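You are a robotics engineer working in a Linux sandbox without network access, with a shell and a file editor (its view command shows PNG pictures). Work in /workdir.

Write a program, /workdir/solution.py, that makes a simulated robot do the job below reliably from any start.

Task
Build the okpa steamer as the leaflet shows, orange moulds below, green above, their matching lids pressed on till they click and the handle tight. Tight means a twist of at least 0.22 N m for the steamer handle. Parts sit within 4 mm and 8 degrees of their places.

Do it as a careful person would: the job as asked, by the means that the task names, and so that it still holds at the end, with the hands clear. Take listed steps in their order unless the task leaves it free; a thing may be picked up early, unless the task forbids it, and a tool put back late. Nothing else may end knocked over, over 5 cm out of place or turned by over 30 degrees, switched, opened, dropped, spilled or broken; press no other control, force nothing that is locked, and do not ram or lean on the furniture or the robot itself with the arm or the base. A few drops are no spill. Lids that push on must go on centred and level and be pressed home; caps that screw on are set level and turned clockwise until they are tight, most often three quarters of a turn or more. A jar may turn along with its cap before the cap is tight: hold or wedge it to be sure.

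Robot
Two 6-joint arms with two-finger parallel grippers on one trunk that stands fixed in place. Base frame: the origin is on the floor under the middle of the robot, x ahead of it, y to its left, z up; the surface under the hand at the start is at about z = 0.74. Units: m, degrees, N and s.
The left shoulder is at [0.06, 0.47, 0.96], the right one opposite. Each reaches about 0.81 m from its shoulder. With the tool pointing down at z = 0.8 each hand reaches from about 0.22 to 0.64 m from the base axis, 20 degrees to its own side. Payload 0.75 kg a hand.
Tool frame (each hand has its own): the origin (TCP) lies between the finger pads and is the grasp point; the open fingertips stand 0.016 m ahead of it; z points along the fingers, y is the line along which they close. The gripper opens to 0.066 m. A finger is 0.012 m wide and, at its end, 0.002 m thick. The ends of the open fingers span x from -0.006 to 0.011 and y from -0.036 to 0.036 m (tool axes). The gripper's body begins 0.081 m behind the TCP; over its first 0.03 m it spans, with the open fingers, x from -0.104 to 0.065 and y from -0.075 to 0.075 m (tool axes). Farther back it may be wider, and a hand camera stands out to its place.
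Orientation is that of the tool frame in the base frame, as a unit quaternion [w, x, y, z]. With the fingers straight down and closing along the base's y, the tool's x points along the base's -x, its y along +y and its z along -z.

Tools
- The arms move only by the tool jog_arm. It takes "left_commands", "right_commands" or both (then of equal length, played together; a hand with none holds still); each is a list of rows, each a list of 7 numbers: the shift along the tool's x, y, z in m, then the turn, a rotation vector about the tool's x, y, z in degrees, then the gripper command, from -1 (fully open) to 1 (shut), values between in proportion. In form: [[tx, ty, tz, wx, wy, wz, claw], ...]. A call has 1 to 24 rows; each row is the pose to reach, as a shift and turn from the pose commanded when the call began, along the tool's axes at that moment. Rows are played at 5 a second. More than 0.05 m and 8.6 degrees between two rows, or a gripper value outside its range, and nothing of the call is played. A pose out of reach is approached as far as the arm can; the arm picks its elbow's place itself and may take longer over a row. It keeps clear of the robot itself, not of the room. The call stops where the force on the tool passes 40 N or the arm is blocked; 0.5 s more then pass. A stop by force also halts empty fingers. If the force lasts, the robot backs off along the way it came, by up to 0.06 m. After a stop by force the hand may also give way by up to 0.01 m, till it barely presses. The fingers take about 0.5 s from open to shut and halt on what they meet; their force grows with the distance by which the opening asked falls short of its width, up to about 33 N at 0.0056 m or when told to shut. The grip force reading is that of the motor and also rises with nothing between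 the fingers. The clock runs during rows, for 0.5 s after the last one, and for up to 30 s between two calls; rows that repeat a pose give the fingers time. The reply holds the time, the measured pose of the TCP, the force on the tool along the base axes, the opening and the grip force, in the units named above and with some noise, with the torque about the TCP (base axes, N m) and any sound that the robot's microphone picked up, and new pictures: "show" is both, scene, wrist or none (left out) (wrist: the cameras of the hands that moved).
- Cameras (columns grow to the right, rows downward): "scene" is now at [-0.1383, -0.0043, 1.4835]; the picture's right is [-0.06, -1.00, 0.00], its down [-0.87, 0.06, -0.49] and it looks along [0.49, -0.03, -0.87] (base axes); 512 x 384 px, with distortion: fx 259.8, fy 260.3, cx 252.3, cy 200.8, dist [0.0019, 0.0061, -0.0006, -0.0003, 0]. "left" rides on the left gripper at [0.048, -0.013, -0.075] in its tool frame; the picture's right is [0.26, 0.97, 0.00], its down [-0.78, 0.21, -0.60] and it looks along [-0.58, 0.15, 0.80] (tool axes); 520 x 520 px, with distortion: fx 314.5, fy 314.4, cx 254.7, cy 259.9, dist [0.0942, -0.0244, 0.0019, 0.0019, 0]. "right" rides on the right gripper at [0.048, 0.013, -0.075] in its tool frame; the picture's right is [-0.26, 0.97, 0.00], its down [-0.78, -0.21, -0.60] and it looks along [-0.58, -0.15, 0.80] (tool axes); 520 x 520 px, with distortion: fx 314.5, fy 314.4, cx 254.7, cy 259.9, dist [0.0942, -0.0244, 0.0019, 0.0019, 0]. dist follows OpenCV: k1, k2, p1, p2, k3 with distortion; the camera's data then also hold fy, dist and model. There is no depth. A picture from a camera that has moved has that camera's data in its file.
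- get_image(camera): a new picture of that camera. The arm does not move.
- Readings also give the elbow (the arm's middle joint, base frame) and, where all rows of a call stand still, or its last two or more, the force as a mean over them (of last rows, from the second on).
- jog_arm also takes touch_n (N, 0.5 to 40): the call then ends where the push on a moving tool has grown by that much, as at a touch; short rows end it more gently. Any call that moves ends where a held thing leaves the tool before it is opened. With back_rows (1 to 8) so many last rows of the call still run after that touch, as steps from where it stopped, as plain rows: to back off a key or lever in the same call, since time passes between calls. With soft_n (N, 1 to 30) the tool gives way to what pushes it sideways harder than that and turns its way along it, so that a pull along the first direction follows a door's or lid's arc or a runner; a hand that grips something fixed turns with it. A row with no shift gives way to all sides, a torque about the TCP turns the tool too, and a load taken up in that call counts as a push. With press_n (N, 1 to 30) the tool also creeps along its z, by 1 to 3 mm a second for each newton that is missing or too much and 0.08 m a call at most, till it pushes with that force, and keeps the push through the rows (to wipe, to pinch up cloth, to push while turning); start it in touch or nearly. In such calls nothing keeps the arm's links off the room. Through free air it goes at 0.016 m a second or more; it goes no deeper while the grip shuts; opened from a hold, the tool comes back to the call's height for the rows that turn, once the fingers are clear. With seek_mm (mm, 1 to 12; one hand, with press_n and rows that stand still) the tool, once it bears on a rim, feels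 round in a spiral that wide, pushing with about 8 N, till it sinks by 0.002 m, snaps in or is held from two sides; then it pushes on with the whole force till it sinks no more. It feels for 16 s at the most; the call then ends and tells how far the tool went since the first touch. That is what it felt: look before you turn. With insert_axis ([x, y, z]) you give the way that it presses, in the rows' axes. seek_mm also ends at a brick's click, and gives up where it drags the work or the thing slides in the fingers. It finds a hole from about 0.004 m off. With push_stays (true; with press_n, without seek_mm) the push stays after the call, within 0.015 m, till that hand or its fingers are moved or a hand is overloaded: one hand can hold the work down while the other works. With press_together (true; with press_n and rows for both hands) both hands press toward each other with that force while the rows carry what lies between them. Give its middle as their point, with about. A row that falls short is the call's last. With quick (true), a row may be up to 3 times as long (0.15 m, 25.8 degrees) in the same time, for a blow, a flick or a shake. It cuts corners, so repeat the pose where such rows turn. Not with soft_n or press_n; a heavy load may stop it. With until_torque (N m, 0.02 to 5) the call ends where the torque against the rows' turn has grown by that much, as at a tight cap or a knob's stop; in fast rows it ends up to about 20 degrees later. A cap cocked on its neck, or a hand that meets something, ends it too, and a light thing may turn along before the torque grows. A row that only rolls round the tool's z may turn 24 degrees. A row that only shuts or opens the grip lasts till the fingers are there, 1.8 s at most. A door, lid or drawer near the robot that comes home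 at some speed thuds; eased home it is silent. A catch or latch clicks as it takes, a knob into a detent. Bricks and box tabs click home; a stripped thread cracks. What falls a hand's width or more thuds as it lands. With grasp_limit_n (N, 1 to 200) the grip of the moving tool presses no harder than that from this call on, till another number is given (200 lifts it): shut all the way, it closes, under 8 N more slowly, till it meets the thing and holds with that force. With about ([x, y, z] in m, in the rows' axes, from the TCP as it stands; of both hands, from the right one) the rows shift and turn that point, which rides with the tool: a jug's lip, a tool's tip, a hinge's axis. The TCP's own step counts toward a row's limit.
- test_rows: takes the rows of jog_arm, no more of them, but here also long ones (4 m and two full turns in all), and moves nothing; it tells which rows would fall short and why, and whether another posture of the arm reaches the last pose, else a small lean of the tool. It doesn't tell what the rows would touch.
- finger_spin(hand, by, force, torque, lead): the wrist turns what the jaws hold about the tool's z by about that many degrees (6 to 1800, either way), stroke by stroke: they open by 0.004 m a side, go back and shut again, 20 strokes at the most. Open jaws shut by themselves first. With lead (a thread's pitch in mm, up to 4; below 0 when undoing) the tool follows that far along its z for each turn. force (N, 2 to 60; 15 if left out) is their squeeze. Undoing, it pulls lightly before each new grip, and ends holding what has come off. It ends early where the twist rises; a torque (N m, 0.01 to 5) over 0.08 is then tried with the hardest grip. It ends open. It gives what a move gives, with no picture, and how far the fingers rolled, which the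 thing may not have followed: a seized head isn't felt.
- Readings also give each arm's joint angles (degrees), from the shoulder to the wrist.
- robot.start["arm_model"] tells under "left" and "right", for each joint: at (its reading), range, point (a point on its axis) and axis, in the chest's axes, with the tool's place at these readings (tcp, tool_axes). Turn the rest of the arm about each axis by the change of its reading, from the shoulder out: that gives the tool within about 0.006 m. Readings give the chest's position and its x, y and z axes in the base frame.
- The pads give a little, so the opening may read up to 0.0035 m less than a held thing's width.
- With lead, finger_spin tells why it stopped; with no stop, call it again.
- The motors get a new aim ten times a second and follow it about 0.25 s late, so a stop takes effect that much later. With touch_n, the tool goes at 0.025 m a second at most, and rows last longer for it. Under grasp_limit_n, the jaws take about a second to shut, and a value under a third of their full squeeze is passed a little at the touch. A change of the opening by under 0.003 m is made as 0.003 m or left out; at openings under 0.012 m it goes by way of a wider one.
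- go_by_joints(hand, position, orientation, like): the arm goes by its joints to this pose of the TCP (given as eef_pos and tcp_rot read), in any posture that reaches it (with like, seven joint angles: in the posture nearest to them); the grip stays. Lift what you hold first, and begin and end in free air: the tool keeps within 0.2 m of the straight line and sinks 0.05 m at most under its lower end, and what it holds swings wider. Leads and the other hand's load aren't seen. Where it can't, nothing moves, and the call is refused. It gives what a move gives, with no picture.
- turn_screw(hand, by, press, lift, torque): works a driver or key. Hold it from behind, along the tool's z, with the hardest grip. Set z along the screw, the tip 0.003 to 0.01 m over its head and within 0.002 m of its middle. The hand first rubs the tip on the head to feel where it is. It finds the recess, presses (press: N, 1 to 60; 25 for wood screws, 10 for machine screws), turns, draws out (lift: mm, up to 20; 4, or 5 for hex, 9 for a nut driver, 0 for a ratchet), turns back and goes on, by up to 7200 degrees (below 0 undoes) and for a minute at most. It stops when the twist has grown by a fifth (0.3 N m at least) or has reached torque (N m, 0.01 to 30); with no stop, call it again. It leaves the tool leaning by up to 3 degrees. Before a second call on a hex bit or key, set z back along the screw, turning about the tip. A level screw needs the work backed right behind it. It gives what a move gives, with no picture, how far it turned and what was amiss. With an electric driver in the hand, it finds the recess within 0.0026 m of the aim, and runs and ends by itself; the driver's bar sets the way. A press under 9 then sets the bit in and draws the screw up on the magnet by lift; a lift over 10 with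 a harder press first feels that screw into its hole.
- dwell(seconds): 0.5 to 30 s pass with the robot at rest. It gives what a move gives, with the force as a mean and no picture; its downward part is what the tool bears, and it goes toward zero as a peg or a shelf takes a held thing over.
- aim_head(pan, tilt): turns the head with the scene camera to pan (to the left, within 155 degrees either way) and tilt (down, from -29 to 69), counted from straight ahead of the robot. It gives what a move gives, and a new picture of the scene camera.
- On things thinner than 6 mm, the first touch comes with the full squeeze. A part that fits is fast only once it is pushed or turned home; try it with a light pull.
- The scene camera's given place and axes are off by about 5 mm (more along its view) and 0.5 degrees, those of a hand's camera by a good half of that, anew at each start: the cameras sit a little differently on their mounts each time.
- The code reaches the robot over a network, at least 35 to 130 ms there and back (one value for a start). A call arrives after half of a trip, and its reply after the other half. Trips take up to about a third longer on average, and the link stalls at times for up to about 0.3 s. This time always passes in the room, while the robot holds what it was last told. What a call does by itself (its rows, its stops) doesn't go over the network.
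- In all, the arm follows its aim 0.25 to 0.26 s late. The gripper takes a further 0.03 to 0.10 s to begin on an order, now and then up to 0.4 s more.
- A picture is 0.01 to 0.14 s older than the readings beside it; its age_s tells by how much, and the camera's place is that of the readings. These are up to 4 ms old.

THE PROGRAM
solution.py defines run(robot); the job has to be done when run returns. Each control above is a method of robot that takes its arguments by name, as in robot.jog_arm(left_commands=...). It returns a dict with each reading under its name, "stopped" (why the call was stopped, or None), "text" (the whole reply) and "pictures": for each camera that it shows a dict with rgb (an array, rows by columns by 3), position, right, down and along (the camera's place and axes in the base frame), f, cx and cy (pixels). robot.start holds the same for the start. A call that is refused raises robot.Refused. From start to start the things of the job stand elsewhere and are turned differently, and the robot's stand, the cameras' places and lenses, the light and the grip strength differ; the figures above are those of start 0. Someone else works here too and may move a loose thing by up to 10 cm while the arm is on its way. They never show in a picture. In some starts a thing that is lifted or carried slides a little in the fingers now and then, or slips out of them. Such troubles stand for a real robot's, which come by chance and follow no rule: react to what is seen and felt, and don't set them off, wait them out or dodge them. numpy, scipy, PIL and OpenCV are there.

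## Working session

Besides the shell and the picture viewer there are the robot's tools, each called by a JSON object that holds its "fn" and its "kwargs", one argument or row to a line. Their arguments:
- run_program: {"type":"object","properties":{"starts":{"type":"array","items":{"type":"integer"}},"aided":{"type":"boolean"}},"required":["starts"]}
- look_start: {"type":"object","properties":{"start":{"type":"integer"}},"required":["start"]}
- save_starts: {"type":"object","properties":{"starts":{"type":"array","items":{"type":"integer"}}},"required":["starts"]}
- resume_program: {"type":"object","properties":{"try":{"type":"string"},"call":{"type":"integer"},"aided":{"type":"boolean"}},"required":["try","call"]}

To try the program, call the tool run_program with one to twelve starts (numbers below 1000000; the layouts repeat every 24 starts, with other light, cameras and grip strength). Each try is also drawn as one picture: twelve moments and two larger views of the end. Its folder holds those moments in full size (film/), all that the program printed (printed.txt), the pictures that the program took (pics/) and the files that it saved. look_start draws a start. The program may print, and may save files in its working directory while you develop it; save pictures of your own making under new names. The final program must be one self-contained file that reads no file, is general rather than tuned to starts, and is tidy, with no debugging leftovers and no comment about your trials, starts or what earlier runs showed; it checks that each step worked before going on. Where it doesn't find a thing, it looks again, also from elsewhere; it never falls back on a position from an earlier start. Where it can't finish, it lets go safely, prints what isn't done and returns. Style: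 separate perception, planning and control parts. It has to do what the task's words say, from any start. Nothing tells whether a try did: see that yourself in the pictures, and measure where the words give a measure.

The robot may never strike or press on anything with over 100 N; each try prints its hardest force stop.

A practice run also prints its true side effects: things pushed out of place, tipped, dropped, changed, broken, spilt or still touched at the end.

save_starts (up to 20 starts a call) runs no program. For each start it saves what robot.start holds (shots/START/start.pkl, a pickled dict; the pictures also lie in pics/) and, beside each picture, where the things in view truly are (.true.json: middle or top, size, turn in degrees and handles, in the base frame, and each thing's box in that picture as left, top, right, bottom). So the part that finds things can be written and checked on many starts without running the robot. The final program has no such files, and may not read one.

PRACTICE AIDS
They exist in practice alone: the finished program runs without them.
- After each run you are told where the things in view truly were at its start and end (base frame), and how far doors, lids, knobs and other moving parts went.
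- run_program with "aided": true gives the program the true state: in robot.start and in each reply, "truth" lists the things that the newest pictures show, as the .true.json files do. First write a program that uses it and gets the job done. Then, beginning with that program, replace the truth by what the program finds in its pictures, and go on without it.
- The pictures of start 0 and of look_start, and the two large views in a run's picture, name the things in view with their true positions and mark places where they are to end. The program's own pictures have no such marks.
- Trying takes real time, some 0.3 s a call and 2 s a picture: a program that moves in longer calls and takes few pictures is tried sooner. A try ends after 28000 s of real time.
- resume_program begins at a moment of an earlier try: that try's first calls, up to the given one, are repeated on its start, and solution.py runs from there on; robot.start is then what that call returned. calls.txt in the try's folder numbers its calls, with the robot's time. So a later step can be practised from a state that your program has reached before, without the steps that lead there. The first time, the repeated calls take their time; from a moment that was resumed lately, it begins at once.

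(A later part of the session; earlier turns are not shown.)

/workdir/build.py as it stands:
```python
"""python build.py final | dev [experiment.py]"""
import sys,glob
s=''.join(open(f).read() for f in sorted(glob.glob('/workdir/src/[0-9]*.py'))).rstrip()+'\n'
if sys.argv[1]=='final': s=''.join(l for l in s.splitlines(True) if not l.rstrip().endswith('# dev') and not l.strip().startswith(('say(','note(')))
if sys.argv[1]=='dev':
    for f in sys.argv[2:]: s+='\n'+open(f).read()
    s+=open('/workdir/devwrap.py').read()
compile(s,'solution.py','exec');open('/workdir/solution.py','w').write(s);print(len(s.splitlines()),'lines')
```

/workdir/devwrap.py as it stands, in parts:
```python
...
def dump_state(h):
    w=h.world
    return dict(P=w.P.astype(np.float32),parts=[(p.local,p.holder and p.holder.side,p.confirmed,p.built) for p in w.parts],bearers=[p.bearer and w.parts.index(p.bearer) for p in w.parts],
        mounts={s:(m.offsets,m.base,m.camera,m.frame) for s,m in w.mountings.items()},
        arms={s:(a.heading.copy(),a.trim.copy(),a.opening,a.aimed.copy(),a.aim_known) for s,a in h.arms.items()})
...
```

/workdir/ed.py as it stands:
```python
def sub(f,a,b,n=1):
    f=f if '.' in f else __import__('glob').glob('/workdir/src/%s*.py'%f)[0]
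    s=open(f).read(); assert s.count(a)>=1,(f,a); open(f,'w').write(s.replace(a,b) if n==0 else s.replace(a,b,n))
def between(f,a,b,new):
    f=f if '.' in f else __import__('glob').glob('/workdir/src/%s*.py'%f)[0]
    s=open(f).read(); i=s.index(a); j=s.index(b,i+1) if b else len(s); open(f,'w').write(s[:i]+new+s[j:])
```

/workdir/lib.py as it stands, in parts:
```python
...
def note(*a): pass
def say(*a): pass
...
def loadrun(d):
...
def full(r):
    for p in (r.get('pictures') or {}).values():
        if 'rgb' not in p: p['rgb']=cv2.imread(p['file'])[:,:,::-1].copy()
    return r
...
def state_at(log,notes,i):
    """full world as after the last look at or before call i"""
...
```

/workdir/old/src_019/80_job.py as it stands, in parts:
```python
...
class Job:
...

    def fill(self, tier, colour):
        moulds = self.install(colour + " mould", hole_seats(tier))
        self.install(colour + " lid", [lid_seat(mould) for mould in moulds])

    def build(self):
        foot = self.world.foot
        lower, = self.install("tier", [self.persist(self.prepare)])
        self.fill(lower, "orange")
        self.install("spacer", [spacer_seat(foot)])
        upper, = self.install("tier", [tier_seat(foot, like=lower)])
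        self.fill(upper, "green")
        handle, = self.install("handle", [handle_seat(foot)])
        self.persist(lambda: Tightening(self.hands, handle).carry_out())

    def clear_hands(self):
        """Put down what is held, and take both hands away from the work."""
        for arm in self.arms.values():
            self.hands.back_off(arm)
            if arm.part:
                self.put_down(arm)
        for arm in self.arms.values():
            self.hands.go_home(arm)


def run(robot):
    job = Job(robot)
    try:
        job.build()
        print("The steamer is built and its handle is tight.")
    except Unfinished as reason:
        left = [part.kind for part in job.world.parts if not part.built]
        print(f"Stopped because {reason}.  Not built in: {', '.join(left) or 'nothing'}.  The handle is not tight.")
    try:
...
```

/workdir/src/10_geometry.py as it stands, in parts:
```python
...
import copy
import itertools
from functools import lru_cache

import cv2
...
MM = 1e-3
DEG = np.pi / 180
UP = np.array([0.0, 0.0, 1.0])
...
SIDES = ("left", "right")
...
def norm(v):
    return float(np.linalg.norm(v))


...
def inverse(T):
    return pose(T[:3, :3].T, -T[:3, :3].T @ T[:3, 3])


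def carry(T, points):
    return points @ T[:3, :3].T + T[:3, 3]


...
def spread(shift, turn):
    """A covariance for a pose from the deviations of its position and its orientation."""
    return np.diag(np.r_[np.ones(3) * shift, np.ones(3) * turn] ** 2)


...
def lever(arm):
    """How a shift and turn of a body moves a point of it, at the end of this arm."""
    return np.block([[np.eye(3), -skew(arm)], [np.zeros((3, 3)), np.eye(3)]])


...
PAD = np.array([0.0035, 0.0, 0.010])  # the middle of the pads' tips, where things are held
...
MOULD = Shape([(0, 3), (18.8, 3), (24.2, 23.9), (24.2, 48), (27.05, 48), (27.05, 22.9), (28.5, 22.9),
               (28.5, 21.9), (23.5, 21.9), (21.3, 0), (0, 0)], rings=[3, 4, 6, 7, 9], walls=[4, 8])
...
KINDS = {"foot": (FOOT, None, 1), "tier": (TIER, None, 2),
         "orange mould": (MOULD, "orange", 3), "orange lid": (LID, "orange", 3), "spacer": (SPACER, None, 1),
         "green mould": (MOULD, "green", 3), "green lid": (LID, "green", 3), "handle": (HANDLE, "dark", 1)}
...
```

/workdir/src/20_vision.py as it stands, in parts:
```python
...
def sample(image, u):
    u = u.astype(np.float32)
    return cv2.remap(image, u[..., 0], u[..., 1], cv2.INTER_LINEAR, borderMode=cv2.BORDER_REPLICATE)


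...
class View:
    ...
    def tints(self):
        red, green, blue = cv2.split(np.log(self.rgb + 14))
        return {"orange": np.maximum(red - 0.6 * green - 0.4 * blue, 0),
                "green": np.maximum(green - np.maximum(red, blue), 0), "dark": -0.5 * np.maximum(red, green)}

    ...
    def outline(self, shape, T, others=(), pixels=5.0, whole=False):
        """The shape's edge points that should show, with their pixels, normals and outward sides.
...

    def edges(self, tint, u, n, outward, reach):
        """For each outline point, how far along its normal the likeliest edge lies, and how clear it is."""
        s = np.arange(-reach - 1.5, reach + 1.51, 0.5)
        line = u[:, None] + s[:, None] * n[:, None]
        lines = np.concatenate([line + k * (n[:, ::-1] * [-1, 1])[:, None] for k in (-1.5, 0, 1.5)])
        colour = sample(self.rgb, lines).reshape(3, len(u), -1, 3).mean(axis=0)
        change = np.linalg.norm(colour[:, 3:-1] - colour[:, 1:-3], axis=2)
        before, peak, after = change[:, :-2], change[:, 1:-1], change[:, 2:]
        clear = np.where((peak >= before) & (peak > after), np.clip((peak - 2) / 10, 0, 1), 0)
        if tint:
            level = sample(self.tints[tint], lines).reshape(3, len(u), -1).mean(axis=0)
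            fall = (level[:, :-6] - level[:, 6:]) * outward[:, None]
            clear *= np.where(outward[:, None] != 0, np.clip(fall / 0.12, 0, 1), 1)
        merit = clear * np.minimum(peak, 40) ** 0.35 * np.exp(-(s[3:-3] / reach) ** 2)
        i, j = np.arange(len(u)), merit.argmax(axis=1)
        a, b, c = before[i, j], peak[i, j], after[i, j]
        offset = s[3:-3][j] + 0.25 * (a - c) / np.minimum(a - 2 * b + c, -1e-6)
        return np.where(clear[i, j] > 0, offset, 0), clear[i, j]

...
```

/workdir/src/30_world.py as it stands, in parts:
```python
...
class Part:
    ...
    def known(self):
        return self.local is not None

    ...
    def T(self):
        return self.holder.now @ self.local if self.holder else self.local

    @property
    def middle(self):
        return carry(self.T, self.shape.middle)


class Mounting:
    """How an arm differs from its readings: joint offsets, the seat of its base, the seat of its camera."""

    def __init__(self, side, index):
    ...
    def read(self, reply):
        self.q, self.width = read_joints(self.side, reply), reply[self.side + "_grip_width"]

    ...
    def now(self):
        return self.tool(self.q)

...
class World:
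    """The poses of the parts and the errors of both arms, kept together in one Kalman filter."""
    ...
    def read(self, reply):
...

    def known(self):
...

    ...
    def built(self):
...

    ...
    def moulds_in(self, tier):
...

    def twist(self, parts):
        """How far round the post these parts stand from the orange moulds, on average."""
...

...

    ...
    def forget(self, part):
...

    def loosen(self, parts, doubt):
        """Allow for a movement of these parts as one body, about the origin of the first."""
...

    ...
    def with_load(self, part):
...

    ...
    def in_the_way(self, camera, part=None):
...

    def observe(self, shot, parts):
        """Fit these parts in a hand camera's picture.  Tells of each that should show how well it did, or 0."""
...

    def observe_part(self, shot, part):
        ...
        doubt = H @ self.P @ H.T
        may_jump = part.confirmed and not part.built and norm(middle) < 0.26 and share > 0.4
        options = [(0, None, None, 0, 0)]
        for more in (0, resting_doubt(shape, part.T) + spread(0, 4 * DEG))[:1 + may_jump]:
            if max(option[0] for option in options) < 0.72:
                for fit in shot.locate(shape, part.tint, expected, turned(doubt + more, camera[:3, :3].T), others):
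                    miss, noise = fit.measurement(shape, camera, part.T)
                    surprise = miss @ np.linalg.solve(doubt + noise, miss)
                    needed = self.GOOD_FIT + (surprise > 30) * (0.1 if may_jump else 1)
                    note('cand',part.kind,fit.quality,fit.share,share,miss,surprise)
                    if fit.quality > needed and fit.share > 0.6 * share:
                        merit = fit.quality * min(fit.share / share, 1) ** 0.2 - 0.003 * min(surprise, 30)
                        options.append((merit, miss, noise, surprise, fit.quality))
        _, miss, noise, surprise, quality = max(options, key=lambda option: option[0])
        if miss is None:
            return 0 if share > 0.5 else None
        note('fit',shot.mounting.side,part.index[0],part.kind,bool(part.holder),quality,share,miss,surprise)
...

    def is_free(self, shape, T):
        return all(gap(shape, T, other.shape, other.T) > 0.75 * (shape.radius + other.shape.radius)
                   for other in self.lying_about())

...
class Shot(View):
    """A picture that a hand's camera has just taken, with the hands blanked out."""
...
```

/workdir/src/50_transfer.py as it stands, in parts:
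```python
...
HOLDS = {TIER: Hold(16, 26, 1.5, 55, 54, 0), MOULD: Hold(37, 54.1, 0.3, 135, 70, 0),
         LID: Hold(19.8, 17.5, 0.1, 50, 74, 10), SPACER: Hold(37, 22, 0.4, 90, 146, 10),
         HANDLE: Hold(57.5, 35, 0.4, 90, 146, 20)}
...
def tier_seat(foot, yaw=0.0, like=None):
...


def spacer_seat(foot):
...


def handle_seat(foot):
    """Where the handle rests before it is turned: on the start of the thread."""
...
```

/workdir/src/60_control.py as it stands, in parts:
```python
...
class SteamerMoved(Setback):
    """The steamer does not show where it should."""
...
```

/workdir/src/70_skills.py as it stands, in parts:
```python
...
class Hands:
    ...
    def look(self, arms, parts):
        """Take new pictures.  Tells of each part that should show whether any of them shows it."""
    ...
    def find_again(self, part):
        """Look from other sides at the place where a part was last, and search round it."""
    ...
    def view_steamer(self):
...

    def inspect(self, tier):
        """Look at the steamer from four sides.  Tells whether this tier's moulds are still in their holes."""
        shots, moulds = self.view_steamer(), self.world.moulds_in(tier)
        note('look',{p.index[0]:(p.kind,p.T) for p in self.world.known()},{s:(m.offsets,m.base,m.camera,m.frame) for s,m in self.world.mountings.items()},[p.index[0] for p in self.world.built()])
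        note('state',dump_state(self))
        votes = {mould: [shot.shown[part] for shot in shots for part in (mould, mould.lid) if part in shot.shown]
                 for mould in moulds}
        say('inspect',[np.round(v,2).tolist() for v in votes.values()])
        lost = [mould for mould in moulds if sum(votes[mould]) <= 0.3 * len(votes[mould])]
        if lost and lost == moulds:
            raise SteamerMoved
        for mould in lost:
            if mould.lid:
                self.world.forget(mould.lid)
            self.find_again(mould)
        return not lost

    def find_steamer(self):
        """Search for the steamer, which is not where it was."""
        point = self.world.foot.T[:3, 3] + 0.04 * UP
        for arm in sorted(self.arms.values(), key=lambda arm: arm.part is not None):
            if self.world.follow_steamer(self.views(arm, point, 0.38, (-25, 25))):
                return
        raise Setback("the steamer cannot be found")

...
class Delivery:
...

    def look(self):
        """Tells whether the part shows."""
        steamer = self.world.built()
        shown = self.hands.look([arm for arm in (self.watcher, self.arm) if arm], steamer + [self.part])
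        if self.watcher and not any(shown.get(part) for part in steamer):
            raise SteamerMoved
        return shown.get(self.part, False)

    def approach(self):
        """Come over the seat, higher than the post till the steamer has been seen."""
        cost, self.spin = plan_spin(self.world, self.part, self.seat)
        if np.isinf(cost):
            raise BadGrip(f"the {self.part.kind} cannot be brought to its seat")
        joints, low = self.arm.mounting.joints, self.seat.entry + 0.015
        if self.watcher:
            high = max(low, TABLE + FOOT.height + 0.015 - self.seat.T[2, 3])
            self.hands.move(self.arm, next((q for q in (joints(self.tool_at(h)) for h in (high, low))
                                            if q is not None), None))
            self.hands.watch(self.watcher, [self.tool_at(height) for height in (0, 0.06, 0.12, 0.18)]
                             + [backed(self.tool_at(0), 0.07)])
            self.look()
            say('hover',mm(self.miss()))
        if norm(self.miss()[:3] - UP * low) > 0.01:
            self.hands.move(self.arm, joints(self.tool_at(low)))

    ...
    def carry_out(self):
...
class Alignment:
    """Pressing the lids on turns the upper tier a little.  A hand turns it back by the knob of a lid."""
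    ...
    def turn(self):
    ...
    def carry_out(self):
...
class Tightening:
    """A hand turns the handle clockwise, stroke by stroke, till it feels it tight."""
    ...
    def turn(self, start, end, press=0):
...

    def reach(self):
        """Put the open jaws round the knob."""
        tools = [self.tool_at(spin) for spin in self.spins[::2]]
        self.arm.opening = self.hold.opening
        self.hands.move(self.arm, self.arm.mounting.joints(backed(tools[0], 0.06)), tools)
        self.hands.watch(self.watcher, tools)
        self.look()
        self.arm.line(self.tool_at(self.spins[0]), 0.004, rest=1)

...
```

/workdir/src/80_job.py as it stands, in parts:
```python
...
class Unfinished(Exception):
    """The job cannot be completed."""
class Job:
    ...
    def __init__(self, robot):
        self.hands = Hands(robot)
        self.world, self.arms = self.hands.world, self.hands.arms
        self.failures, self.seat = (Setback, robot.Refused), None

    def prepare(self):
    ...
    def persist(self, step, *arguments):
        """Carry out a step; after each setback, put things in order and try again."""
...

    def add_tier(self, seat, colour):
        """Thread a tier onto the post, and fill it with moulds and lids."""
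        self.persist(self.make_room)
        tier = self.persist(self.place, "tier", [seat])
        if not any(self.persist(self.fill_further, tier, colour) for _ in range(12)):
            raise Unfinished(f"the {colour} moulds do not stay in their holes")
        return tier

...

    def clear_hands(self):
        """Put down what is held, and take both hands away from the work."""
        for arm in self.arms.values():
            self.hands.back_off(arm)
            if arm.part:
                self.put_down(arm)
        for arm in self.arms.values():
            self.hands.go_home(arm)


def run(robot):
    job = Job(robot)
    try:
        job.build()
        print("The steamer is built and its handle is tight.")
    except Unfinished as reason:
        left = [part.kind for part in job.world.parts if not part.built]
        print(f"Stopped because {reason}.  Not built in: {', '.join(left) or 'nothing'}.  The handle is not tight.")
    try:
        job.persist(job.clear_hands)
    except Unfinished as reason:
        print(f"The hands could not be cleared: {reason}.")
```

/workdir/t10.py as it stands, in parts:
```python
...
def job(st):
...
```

View /workdir/tmp/a.png

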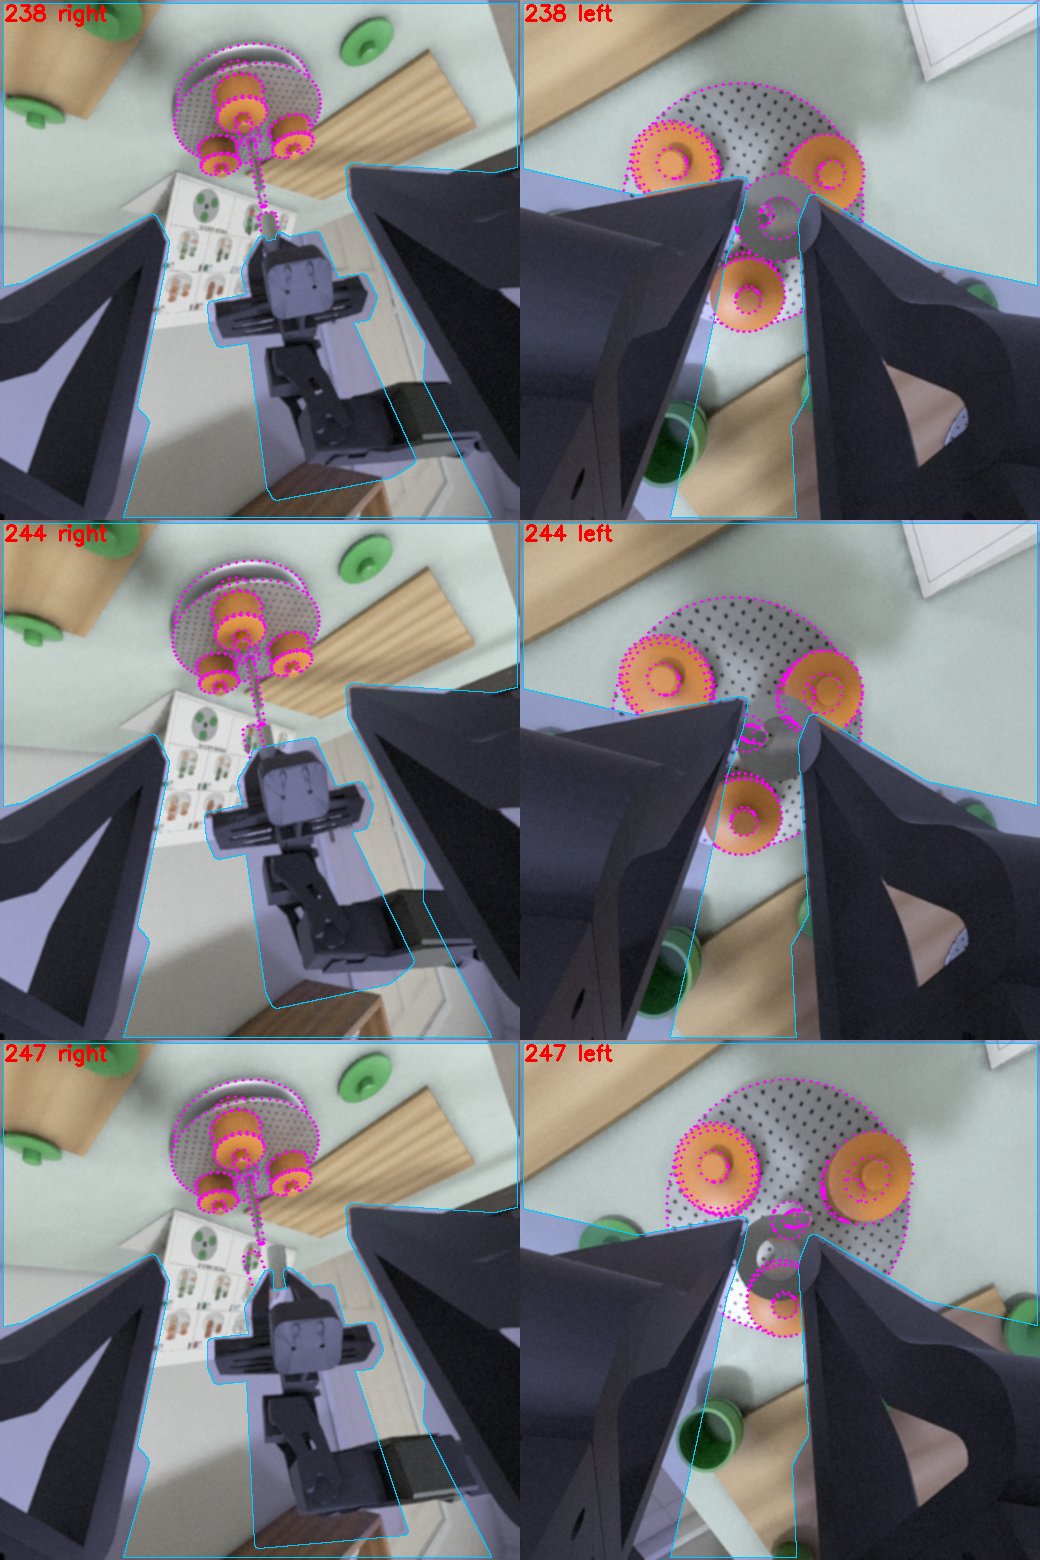

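```bash
cd /workdir; export OMP_NUM_THREADS=1 OPENBLAS_NUM_THREADS=1; cat > t24.py <<'E'
# surprising fits: t24.py prefix...
from lib import *
for pre in sys.argv[1:]:
  for d in sorted(glob.glob(f'runs/{pre}*')):
    if not os.path.exists(d+'/log.pkl'): continue
    log,notes=pickle.load(open(d+'/log.pkl','rb'))
    for n in notes:
        if n[1]=='fit' and n[9]>30 and n[5]:
            m=n[8];h=HOLDS[KINDS[n[4]][0]].height
            print(d[5:],n[0],n[2][0],n[4],'q %.2f sh %.2f'%(n[6],n[7]),np.round(np.r_[m[:3]/MM,m[3:]/DEG],1),'at pad',np.round((m[:3]+np.cross(m[3:],UP*h))/MM,1),'chi %.0f'%n[9])
E
python t24.py 020 022
```

```text
020_start181 294 r green mould q 0.80 sh 0.84 [-1.9  0.4  0.1  0.5  3.3 -0. ] at pad [0.2 0.  0.1] chi 42
020_start187 59 l tier q 0.79 sh 0.43 [ -0.4   0.5  -1.2   0.    0.3 -11.4] at pad [-0.3  0.5 -1.2] chi 385
020_start189 59 r tier q 0.79 sh 0.43 [-0.5 -0.4  0.1  0.5  0.  -3.1] at pad [-0.5 -0.6  0.1] chi 31
022_start196 487 r handle q 0.68 sh 0.73 [ 6.6  7.4  0.7  6.8 -6.1  0. ] at pad [0.5 0.6 0.7] chi 267
022_start211 65 l tier q 0.73 sh 0.45 [ 0.2 -0.4 -0.2 -0.   0.  -3.3] at pad [ 0.2 -0.4 -0.2] chi 35
022_start213 435 r green lid q 0.74 sh 0.67 [  3.4   4.8   3.   11.8 -10.2   0. ] at pad [-0.1  0.7  3. ] chi 703
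022_start214 244 l spacer q 0.66 sh 0.46 [24.9  3.1 -8.1 -0.  -8.1 -0. ] at pad [19.7  3.1 -8.1] chi 1500
022_start214 247 l spacer q 0.70 sh 0.95 [20.8 -1.6  5.1 -3.7 -9.1  0. ] at pad [14.9  0.8  5.1] chi 973
```

```bash
cd /workdir; export OMP_NUM_THREADS=1 OPENBLAS_NUM_THREADS=1; sed -n 80,140p lib.py; cat ed.py; grep -n "inspect" runs/022_start*/say.txt | cut -c1-60
```

```text
    return out
def world_at(log,notes,i):
    """world as noted after the look at call i, and that look's shots"""
    n=[n for n in notes if n[0]<=i and n[1]=='look'][-1];w=World()
    for p in w.parts:
        if p.index[0] in n[2]: w.put(p,n[2][p.index[0]][1],spread(.0015,2*DEG));p.confirmed=True
    for s,m in w.mountings.items(): m.offsets,m.base,m.camera,m.frame=n[3][s]
    w.P[:36,:36]*=.002
    r=full(log[i][2]);w.read(r)
    return w,[Shot(w,s,p) for s,p in r['pictures'].items() if s!='scene'],[p for p in w.parts if p.index[0] in n[4]]
def show(run,idx,out='tmp/a.png',cols=4,scale=1,every=False):
    log,notes=loadrun(run);ims=[]
    for i in idx:
        w,shots,parts=world_at(log,notes,i)
        for sh in shots:
            im=draw(sh,[],mask=True)
            for p in (w.known() if every else parts):
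                T=inverse(sh.camera)@p.T
                if T[2,3]<.01: continue
                X,u,n,o,_=sh.outline(p.shape,T,w.in_the_way(sh.camera,p),6)
                for v in u: cv2.circle(im,(int(v[0]*16),int(v[1]*16)),14,(255,0,255),-1,cv2.LINE_AA,4)
            cv2.putText(im,'%d %s'%(i,sh.mounting.side),(4,20),0,.7,(255,0,0),2);ims.append(im)
    sheet(ims,min(cols,len(ims)),out,scale)
def state_at(log,notes,i):
    """full world as after the last look at or before call i"""
    n=[n for n in notes if n[0]<=i and n[1]=='state'][-1];st=n[2];w=World();w.P=st['P'].astype(float)+np.eye(len(w.P))*1e-11
    for p,(T,s,c,b),be in zip(w.parts,st['parts'],st['bearers']): p.local,p.holder,p.confirmed,p.built,p.bearer=T,s and w.mountings[s],c,b,None if be is None else w.parts[be]
    for s,m in w.mountings.items(): m.offsets,m.base,m.camera,m.frame=st['mounts'][s]
    for p in w.built():
        if p.shape is LID: p.bearer.lid=p
    w.read(log[n[0]][2]);return w
def sub(f,a,b,n=1):
    f=f if '.' in f else __import__('glob').glob('/workdir/src/%s*.py'%f)[0]
    s=open(f).read(); assert s.count(a)>=1,(f,a); open(f,'w').write(s.replace(a,b) if n==0 else s.replace(a,b,n))
def between(f,a,b,new):
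    f=f if '.' in f else __import__('glob').glob('/workdir/src/%s*.py'%f)[0]
    s=open(f).read(); i=s.index(a); j=s.index(b,i+1) if b else len(s); open(f,'w').write(s[:i]+new+s[j:])
runs/022_start194/say.txt:133:#253 inspect [[0.79, 0.7, 0.78
runs/022_start194/say.txt:265:#450 inspect [[0.78, 0.72, 0.8
runs/022_start196/say.txt:120:#227 inspect [[0.76, 0.75, 0.7
runs/022_start196/say.txt:256:#447 inspect [[0.73, 0.73, 0.6
runs/022_start199/say.txt:117:#223 inspect [[0.59, 0.81, 0.5
runs/022_start199/say.txt:261:#440 inspect [[0.77, 0.79, 0.6
runs/022_start200/say.txt:125:#251 inspect [[0.65, 0.81, 0.7
runs/022_start200/say.txt:307:#546 inspect [[0.66, 0.78, 0.8
runs/022_start202/say.txt:140:#260 inspect [[0.68, 0.77, 0.5
runs/022_start202/say.txt:273:#460 inspect [[0.69, 0.81, 0.6
runs/022_start203/say.txt:134:#259 inspect [[0.59, 0.82, 0.7
runs/022_start203/say.txt:284:#489 inspect [[0.67, 0.79, 0.7
runs/022_start204/say.txt:134:#244 inspect [[0.66, 0.81, 0.7
runs/022_start204/say.txt:276:#470 inspect [[0.69, 0.8, 0.67
runs/022_start211/say.txt:135:#262 inspect [[0.79, 0.79, 0.7
runs/022_start211/say.txt:269:#471 inspect [[0.67, 0.76, 0.6
runs/022_start212/say.txt:136:#261 inspect [[0.76, 0.76, 0.7
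runs/022_start212/say.txt:267:#453 inspect [[0.63, 0.79, 0.6
runs/022_start213/say.txt:136:#253 inspect [[0.62, 0.81, 0.7
runs/022_start213/say.txt:265:#455 inspect [[0.66, 0.8, 0.7,
runs/022_start213/say.txt:300:#510 inspect [[0.71, 0.83, 0.6
runs/022_start214/say.txt:120:#223 inspect [[0.75, 0.83, 0.7
runs/022_start214/say.txt:280:#481 inspect [[0.58, 0.73, 0.6
runs/022_start215/say.txt:145:#342 inspect [[0.59, 0.75, 0.5
runs/022_start215/say.txt:280:#563 inspect [[0.67, 0.83, 0.6
```

```bash
cd /workdir; export OMP_NUM_THREADS=1 OPENBLAS_NUM_THREADS=1; cat > t25.py <<'E'
from lib import *
def tinted(w,shot,part):
    _,u,n,o,_=shot.outline(part.shape,inverse(shot.camera)@part.T,w.in_the_way(shot.camera,part),2)
    inside=(u-2.5*n*o[:,None])[o!=0]
    if not len(inside): return np.zeros(0)
    return sample(shot.tints[part.tint],inside[None])[0]-np.median(shot.tints[part.tint])
for run,end in [('022_start194',450),('022_start196',447),('022_start199',440),('022_start200',546),('022_start202',460),('022_start203',489),('022_start204',470),('022_start211',471),('022_start212',453),('022_start213',510),('022_start214',481),('022_start215',563),('022_start215',918)]:
    log,notes=loadrun(run);idx=[i for i in range(end+1) if isinstance(log[i][2],dict) and log[i][2].get('pictures')][-4 if end<900 else -1:]
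    w=state_at(log,notes,end);res={p:[] for p in w.built() if p.tint in('orange','green')}
    for i in idx:
        r=full(log[i][2]);w.read(r)
        for s,p in r['pictures'].items():
            sh=Shot(w,s,p)
            for part in res: res[part]+=list(tinted(w,sh,part))
    print(run[9:],' '.join('%s%s %d:%.2f'%(p.kind[0],p.kind.split()[1][0],len(v),np.mean(np.array(v)>.08) if v else -1) for p,v in res.items()))
E
python t25.py
```

```text
194 om 219:0.98 om 93:1.00 om 58:1.00 ol 115:1.00 ol 33:1.00 ol 16:1.00 gm 173:1.00 gm 316:0.97 gm 215:1.00 gl 270:1.00 gl 251:1.00 gl 207:1.00
196 om 167:1.00 om 13:1.00 om 146:1.00 ol 62:1.00 ol 78:1.00 ol 0:-1.00 gm 250:0.98 gm 149:0.97 gm 238:0.98 gl 226:1.00 gl 180:1.00 gl 213:1.00
199 om 201:0.98 om 49:1.00 om 95:1.00 ol 37:1.00 ol 16:1.00 ol 100:1.00 gm 219:1.00 gm 283:0.99 gm 170:0.97 gl 176:1.00 gl 235:1.00 gl 245:1.00
200 om 26:1.00 om 194:0.99 om 87:0.97 ol 25:1.00 ol 4:1.00 ol 90:0.99 gm 275:0.97 gm 155:0.98 gm 206:0.96 gl 186:1.00 gl 230:1.00 gl 251:1.00
202 om 93:1.00 om 21:1.00 om 193:0.96 ol 87:1.00 ol 0:-1.00 ol 45:1.00 gm 188:1.00 gm 273:0.99 gm 244:0.99 gl 227:1.00 gl 242:1.00 gl 199:1.00
203 om 215:1.00 om 61:1.00 om 38:1.00 ol 101:1.00 ol 14:0.93 ol 17:1.00 gm 195:1.00 gm 293:0.98 gm 220:1.00 gl 262:1.00 gl 179:1.00 gl 253:1.00
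204 om 18:1.00 om 169:0.94 om 124:1.00 ol 83:1.00 ol 0:-1.00 ol 51:1.00 gm 257:0.97 gm 173:1.00 gm 272:0.95 gl 201:1.00 gl 214:1.00 gl 249:1.00
211 om 69:1.00 om 36:1.00 om 206:1.00 ol 18:1.00 ol 95:1.00 ol 14:1.00 gm 223:1.00 gm 200:1.00 gm 297:1.00 gl 249:1.00 gl 237:1.00 gl 177:1.00
212 om 135:1.00 om 7:0.14 om 146:1.00 ol 0:-1.00 ol 54:1.00 ol 72:1.00 gm 256:0.96 gm 174:1.00 gm 237:0.98 gl 212:1.00 gl 183:1.00 gl 246:1.00
213 om 203:1.00 om 44:1.00 om 68:1.00 ol 89:1.00 ol 17:1.00 ol 17:1.00 gm 204:1.00 gm 290:0.98 gm 216:1.00 gl 259:1.00 gl 262:1.00 gl 200:1.00
214 om 10:0.70 om 130:1.00 om 158:1.00 ol 0:-1.00 ol 78:1.00 ol 51:1.00 gm 226:0.98 gm 282:0.97 gm 177:1.00 gl 227:1.00 gl 247:1.00 gl 223:1.00
215 om 169:0.97 om 112:0.98 om 12:1.00 ol 0:-1.00 ol 52:1.00 ol 84:1.00 gm 265:0.99 gm 189:1.00 gm 249:0.98 gl 246:1.00 gl 187:1.00 gl 235:1.00
215 om 35:0.06 om 63:0.87 om 0:-1.00 ol 0:-1.00 ol 37:1.00 ol 9:1.00 gm 43:1.00 gm 54:0.94 gm 117:0.98 gl 89:1.00 gl 52:1.00 gl 74:0.99
```

```bash
cd /workdir; export OMP_NUM_THREADS=1 OPENBLAS_NUM_THREADS=1; cat > tmp/e.py <<'E'
import sys; sys.path.insert(0,'/workdir')
from ed import *
sub('20','''    def edges(self, tint, u, n, outward, reach):''','''    def tinted(self, shape, tint, T, others):
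        """For points just inside the shape's outline, whether the picture has this tint there."""
        _, u, n, outward, _ = self.outline(shape, T, others, 2)
        inside = (u - 2.5 * n * outward[:, None])[outward != 0]
        faint = 0.08 + np.median(self.tints[tint])
        return list(sample(self.tints[tint], inside[None])[0] > faint) if len(inside) else []

    def edges(self, tint, u, n, outward, reach):''')
sub('30','''    def middle(self):
        return carry(self.T, self.shape.middle)
''','''    def middle(self):
        return carry(self.T, self.shape.middle)

    def could_move(self, change):
        """A held part may turn about the pads, but it hardly shifts between them."""
        return not self.holder or norm((lever(carry(self.holder.now, PAD) - self.T[:3, 3]) @ change)[:3]) < 0.008
''')
sub('30','''(0.1 if may_jump else 1)''','''(0.1 if may_jump and part.could_move(miss) else 1)''')
sub('30','''    def is_free(self, shape, T):''','''    def is_gone(self, mould, shots):
        """Whether pictures of the steamer lack a mould: its outline and its lid's, or else its colour."""
        fits = [shot.shown[part] for shot in shots for part in (mould, mould.lid) if part in shot.shown]
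        tinted = [point for shot in shots for point in shot.tinted(
            MOULD, mould.tint, inverse(shot.camera) @ mould.T, self.in_the_way(shot.camera, mould))]
        say('inspect',mould.kind,np.round(fits,2).tolist(),len(tinted),sum(tinted))
        return (len(fits) > 1 and np.mean(fits) < 0.3) or (len(tinted) > 15 and np.mean(tinted) < 0.4)

    def is_free(self, shape, T):''')
between('70','    def inspect(self, tier):','    def find_steamer(self):','''    def inspect(self, tier):
        """Look for all the moulds in the steamer, from four sides.  Tells whether this tier has kept its own."""
        shots, own = self.view_steamer(), set(self.world.moulds_in(tier))
        note('look',{p.index[0]:(p.kind,p.T) for p in self.world.known()},{s:(m.offsets,m.base,m.camera,m.frame) for s,m in self.world.mountings.items()},[p.index[0] for p in self.world.built()])
        note('state',dump_state(self))
        lost = [part for part in self.world.built() if part.shape is MOULD and self.world.is_gone(part, shots)]
        if own and own.issubset(lost):
            raise SteamerMoved
        for mould in lost:
            if mould.lid:
                self.world.forget(mould.lid)
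            self.find_again(mould)
        return own.isdisjoint(lost)

''')
sub('70','raise SteamerMoved\n','raise SteamerMoved("the steamer is not where it was")\n',0)
between('80','    def add_tier(self, seat, colour):','    def clear_hands(self):','''    def fill(self, tier, colour):
        if not any(self.persist(self.fill_further, tier, colour) for _ in range(12)):
            raise Unfinished(f"the {colour} moulds do not stay in their holes")

    def add_tier(self, seat, colour):
        """Thread a tier onto the post, and fill it with moulds and lids."""
        self.persist(self.make_room)
        tier = self.persist(self.place, "tier", [seat])
        self.fill(tier, colour)
        return tier

    def tighten(self, handle):
        Tightening(self.hands, handle).carry_out()
        self.tight = True

    def build(self):
        foot = self.world.foot
        lower = self.add_tier(self.persist(self.prepare), "orange")
        self.persist(self.place, "spacer", [spacer_seat(foot)])
        upper = self.add_tier(tier_seat(foot, like=lower), "green")
        self.persist(Alignment(self.hands, upper).carry_out)
        handle = self.persist(self.place, "handle", [handle_seat(foot)])
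        self.persist(self.tighten, handle)
        self.fill(upper, "green")
        if not all(part.built for part in self.world.parts):
            raise Unfinished("the closed lower tier has lost a mould")

    def undone(self):
        steps = [f"putting in the {part.kind}" for part in self.world.parts if not part.built]
        return ", ".join(steps + ["tightening the handle"] * (not self.tight)) or "the last check"

''')
sub('80','''        self.failures, self.seat = (Setback, robot.Refused), None
''','''        self.failures = (Setback, robot.Refused)
        self.seat, self.tight = None, False
''')
sub('80','''        left = [part.kind for part in job.world.parts if not part.built]
        print(f"Stopped because {reason}.  Not built in: {', '.join(left) or 'nothing'}.  The handle is not tight.")
''','''        print(f"Stopped because {reason}.  Not done: {job.undone()}.")
''')
E
python tmp/e.py; python build.py dev; cat t11.py; timeout 550 python t11.py 3 2>&1 | tail -5
```

```text
2371 lines
# smoke test with a kinematic fake and blind perception
import sys,os;ST=int(sys.argv[1]);sys.argv=['x']
src=open('solution.py').read();ns={};exec(compile(src,'solution.py','exec'),ns)
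import lib,pickle,numpy as np
st=pickle.load(open(f'shots/{ST}/start.pkl','rb'))
import t10
F=lib.Fake(st,st['pictures']['scene'])
F.width={'left':.066,'right':.066}
tw=t10.truth_world(ST);W=[]
def spot(self,*a):
    W[:]=[self]
    for p,t in zip(self.parts,tw.parts):
        if t.known and not p.known: self.put(p,t.T,ns['spread'](.001,.01));p.confirmed=True
        if p.kind=='handle' and not p.known: self.put(p,ns['pose'](p=(.33,-.25,.749))@ns['resting_poses'](p.shape)[ST%14],ns['spread'](.001,.01));p.confirmed=True
    return []
ns['World'].spot=spot;ns['World'].search=lambda *a,**k:[];ns['World'].observe=lambda s,shot,parts:{p:0.9 for p in parts}
rep=F.rep;jog=F.jog_arm
def rep2(*a):
    r=rep(*a)
    for h in F.width: r[h+'_grip_width']=F.width[h]
    r['stopped']=None;r['text']='';r['left_ft_torque']=r['right_ft_torque']=[0,0,.5*(F.width['left']<.04 or F.width['right']<.04)]
    return r
F.rep=rep2
def jog2(**k):
    for h in ('left','right'):
        if h+'_commands' in k:
            o=(1-k[h+'_commands'][-1][6])*.033
            if o>0: F.width[h]=o
            else:
                p=min(W[0].known()[1:],key=lambda p:np.linalg.norm(ns['carry'](p.T,ns['UP']*ns['HOLDS'][p.shape].height)-F.T[h][:3,3]));F.width[h]=ns['HOLDS'][p.shape].width
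    return jog(**k)
F.jog_arm=jog2;ns['Arm'].push=lambda s,f,rows=3:(s.send([s.aimed]),setattr(s,'clicked',f==3 and s.part.kind.endswith('lid')))
ns['Delivery'].dip=lambda s,a:True
os.chdir('tmp')
if os.path.exists('say.txt'): os.remove('say.txt')
ns['run'](F);print('rows',F.n)
Stopped because the orange moulds do not stay in their holes.  Not done: putting in the tier, putting in the spacer, putting in the green mould, putting in the green mould, putting in the green mould, putting in the green lid, putting in the green lid, putting in the green lid, putting in the handle, tightening the handle.
calls 316 real 56 cpu 55 MB 137
rows 2447
```

```bash
cd /workdir; export OMP_NUM_THREADS=1 OPENBLAS_NUM_THREADS=1; cat > t26.py <<'E'
# steamer yaw (true green phase) and estimate over the last looks
from lib import *
for d in sorted(glob.glob(f'runs/{sys.argv[1]}*')):
    log,notes=pickle.load(open(d+'/log.pkl','rb'));out=[]
    looks=[n for n in notes if n[1]=='look']
    for n in looks[-22::7]+looks[-3:]:
        T=log[n[0]][2].get('truth') or []
        c=[t['centre'] for t in T if t['name']=='steamer tier'];g=[t['centre'] for t in T if t['name'] in('green lid','green mould')]
        if not c or not g: continue
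        ph=lambda g,c: np.angle(np.exp(3j*np.arctan2(*(np.array(g)-c)[:,1::-1].T)).sum())/3/DEG
        e=[T[:3,3] for k,T in n[2].values() if k=='green lid'];f=[T[:3,3] for k,T in n[2].values() if k=='foot'][0]
        out.append('%.1f/%.1f'%(ph(g,c[0]),ph(e,f)))
    print(d[5:],out,[l.strip()[:70] for l in open(d+'/say.txt') if 'twists' in l][-1:])
E
python t26.py 022
```

```text
022_start194 ['56.8/57.1', '55.9/56.3', '54.3/54.7', '45.5/47.4', '53.2/53.3', '52.4/53.0', '45.5/47.4'] ['#867 twists [15 37] gap -0.6 3']
022_start196 ['17.5/17.1', '18.3/18.2', '17.4/16.7', '16.0/15.0', '17.5/16.2', '16.7/16.1', '16.0/15.0'] ['#869 twists [12 33] gap -1.2 3']
022_start199 ['-58.4/-57.9', '-59.6/-58.9', '59.1/59.3', '46.7/57.0', '59.0/59.1', '58.2/58.9', '46.7/57.0'] ['#870 twists [21 43] gap -0.4 3']
022_start200 ['44.4/44.6', '43.3/43.6', '39.4/39.6', '33.2/33.8', '36.9/37.2', '36.6/36.8', '33.2/33.8'] ['#951 twists [ 4 15 32] gap -0.7 3']
022_start202 ['27.0/27.6', '25.9/26.0', '24.0/24.3', '16.3/17.7', '22.3/22.8', '21.7/22.4', '16.3/17.7'] ['#855 twists [ 2  4  2  0  3 11 21 32] gap -0.5 3']
022_start203 ['-55.7/-55.8', '-57.0/-57.0', '-57.3/-57.5', '53.1/54.9', '-58.5/-58.2', '-58.8/-58.6', '53.1/54.9'] ['#958 twists [16 32] gap -0.7 3']
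022_start204 ['19.6/19.7', '18.4/18.8', '15.8/16.0', '11.1/11.6', '13.2/13.4', '12.2/12.5', '11.1/11.6'] ['#847 twists [ 2  2  2  6 16 35] gap -0.8 3']
022_start211 ['-52.9/-52.8', '-53.7/-53.4', '-55.2/-55.1', '-57.9/-57.8', '-56.2/-56.0', '-56.4/-56.2', '-57.9/-57.8'] ['#870 twists [11 32] gap -1.3 3']
022_start212 ['-7.0/-7.3', '-8.1/-8.6', '-10.2/-10.9', '-13.5/-13.9', '-10.7/-11.2', '-10.9/-11.3', '-13.5/-13.9'] ['#818 twists [ 0  3  3 -1  3 10 22 37] gap -0.6 3']
022_start213 ['53.6/54.0', '52.3/53.3', '51.7/52.6', '51.5/52.3', '52.0/52.7', '51.7/52.6', '51.5/52.3'] ['#891 twists [ 2  6  8 10 16 34] gap -0.6 3']
022_start214 ['-4.8/-5.0', '-4.8/-4.9', '-6.8/-6.6', '-10.9/-11.0', '-10.2/-10.2', '-9.9/-10.1', '-10.9/-11.0'] ['#816 twists [ 5 18 34] gap -0.3 3']
022_start215 ['15.0/15.6', '13.9/14.5', '12.7/12.9', '5.5/7.1', '11.3/11.9', '11.3/12.0', '5.5/7.1'] ['#946 twists [ 2  3  3 10 17 28 40] gap -1.1 3']
```

```bash
cd /workdir; export OMP_NUM_THREADS=1 OPENBLAS_NUM_THREADS=1; cat > tmp/e.py <<'E'
import sys; sys.path.insert(0,'/workdir')
from ed import *
between('70','''    def look(self):
        self.world.loosen(self.world.with_load(self.world.foot)''','    def reach(self):','''    def look(self, twist=0):
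        """Follow the steamer, which creeps over the table, and turns along under a strong twist."""
        slid = spread(np.array([2, 2, 0]) * MM, UP * (8 if twist > 0.2 else 1) * DEG)
        self.world.loosen(self.world.with_load(self.world.foot), slid)
        self.world.loosen([self.handle], spread(np.array([0.3, 0.3, 0.5]) * MM, 0.5 * DEG))
        if not self.hands.look([self.watcher, self.arm], self.world.built()[::-1]).get(self.handle):
            raise SteamerMoved("the steamer is not where it was")

''')
sub('70','''        self.look()
        self.turn(spin, self.spins[0])''','''        self.look(max(twists))
        self.turn(spin, self.spins[0])''')
between('80','    def undone(self):','    def clear_hands(self):','''    def undone(self):
        left = Counter(part.kind for part in self.world.parts if not part.built)
        parts = ", ".join(f"{kind} ({count})" for kind, count in left.items()) or "nothing"
        return f"Not built in: {parts}.  The handle is {'tight' if self.tight else 'not tight'}."

''')
sub('80','Not done: {job.undone()}.")','{job.undone()}")')
sub('10','import itertools\n','import itertools\nfrom collections import Counter\n')
sub('t11.py',"ns['World'].spot=spot;","ns['World'].spot=spot;ns['World'].is_gone=lambda *a:False;")
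E
python tmp/e.py; cat > t27.py <<'E'
from lib import *
for d in sorted(glob.glob(f'runs/{sys.argv[1]}*')):
    log,notes=loadrun(d);looks=[n[0] for n in notes if n[1]=='look']
    w=state_at(log,notes,looks[-2]);r=full(log[looks[-1]][2]);w.read(r)
    w.loosen(w.with_load(w.foot),spread(np.array([2,2,0])*MM,UP*8*DEG));w.loosen([w.parts[-1]],spread(np.array([0.3,0.3,0.5])*MM,.5*DEG))
    sides=sorted(SIDES,key=lambda s:norm(w.mountings[s].now[:3,3]-w.parts[-1].middle))[::-1];res=[]
    for s in sides: res.append(np.round(list(w.observe(Shot(w,s,r['pictures'][s]),w.built()[::-1]).values()),1))
    T=r['truth'];c=[t['centre'] for t in T if t['name']=='steamer tier'];g=[t['centre'] for t in T if t['name'] in('green lid','green mould')]
    ph=lambda g,c: np.angle(np.exp(3j*np.arctan2(*(np.array(g)-c)[:,1::-1].T)).sum())/3/DEG
    print(d[5:],'%.1f/%.1f'%(ph(g,c[0]),ph([p.middle for p in w.parts if p.kind=='green lid'],w.foot.middle)),[(len(x),int((x==0).sum())) for x in res])
E
python t27.py 022
```

```text
022_start194 45.5/46.3 [(13, 1), (6, 0)]
022_start196 16.0/14.8 [(12, 1), (4, 0)]
022_start199 46.7/47.9 [(13, 0), (3, 0)]
022_start200 33.2/33.7 [(12, 0), (5, 0)]
022_start202 16.3/16.8 [(12, 0), (4, 0)]
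022_start203 53.1/53.9 [(13, 0), (4, 0)]
022_start204 11.1/11.6 [(12, 0), (6, 0)]
022_start211 -57.9/-58.0 [(13, 0), (5, 0)]
022_start212 -13.5/-14.1 [(14, 1), (5, 0)]
022_start213 51.5/52.1 [(13, 0), (5, 0)]
022_start214 -10.9/-11.0 [(12, 0), (6, 0)]
022_start215 5.5/5.7 [(11, 0), (6, 0)]
```

```bash
cd /workdir; export OMP_NUM_THREADS=1 OPENBLAS_NUM_THREADS=1; python build.py dev; timeout 550 python t11.py 3 2>&1 | tail -5
```

```text
2375 lines
Stopped because the handle is stuck above the tier.  Not built in: nothing.  The handle is not tight.
calls 594 real 93 cpu 91 MB 129
rows 4429
```

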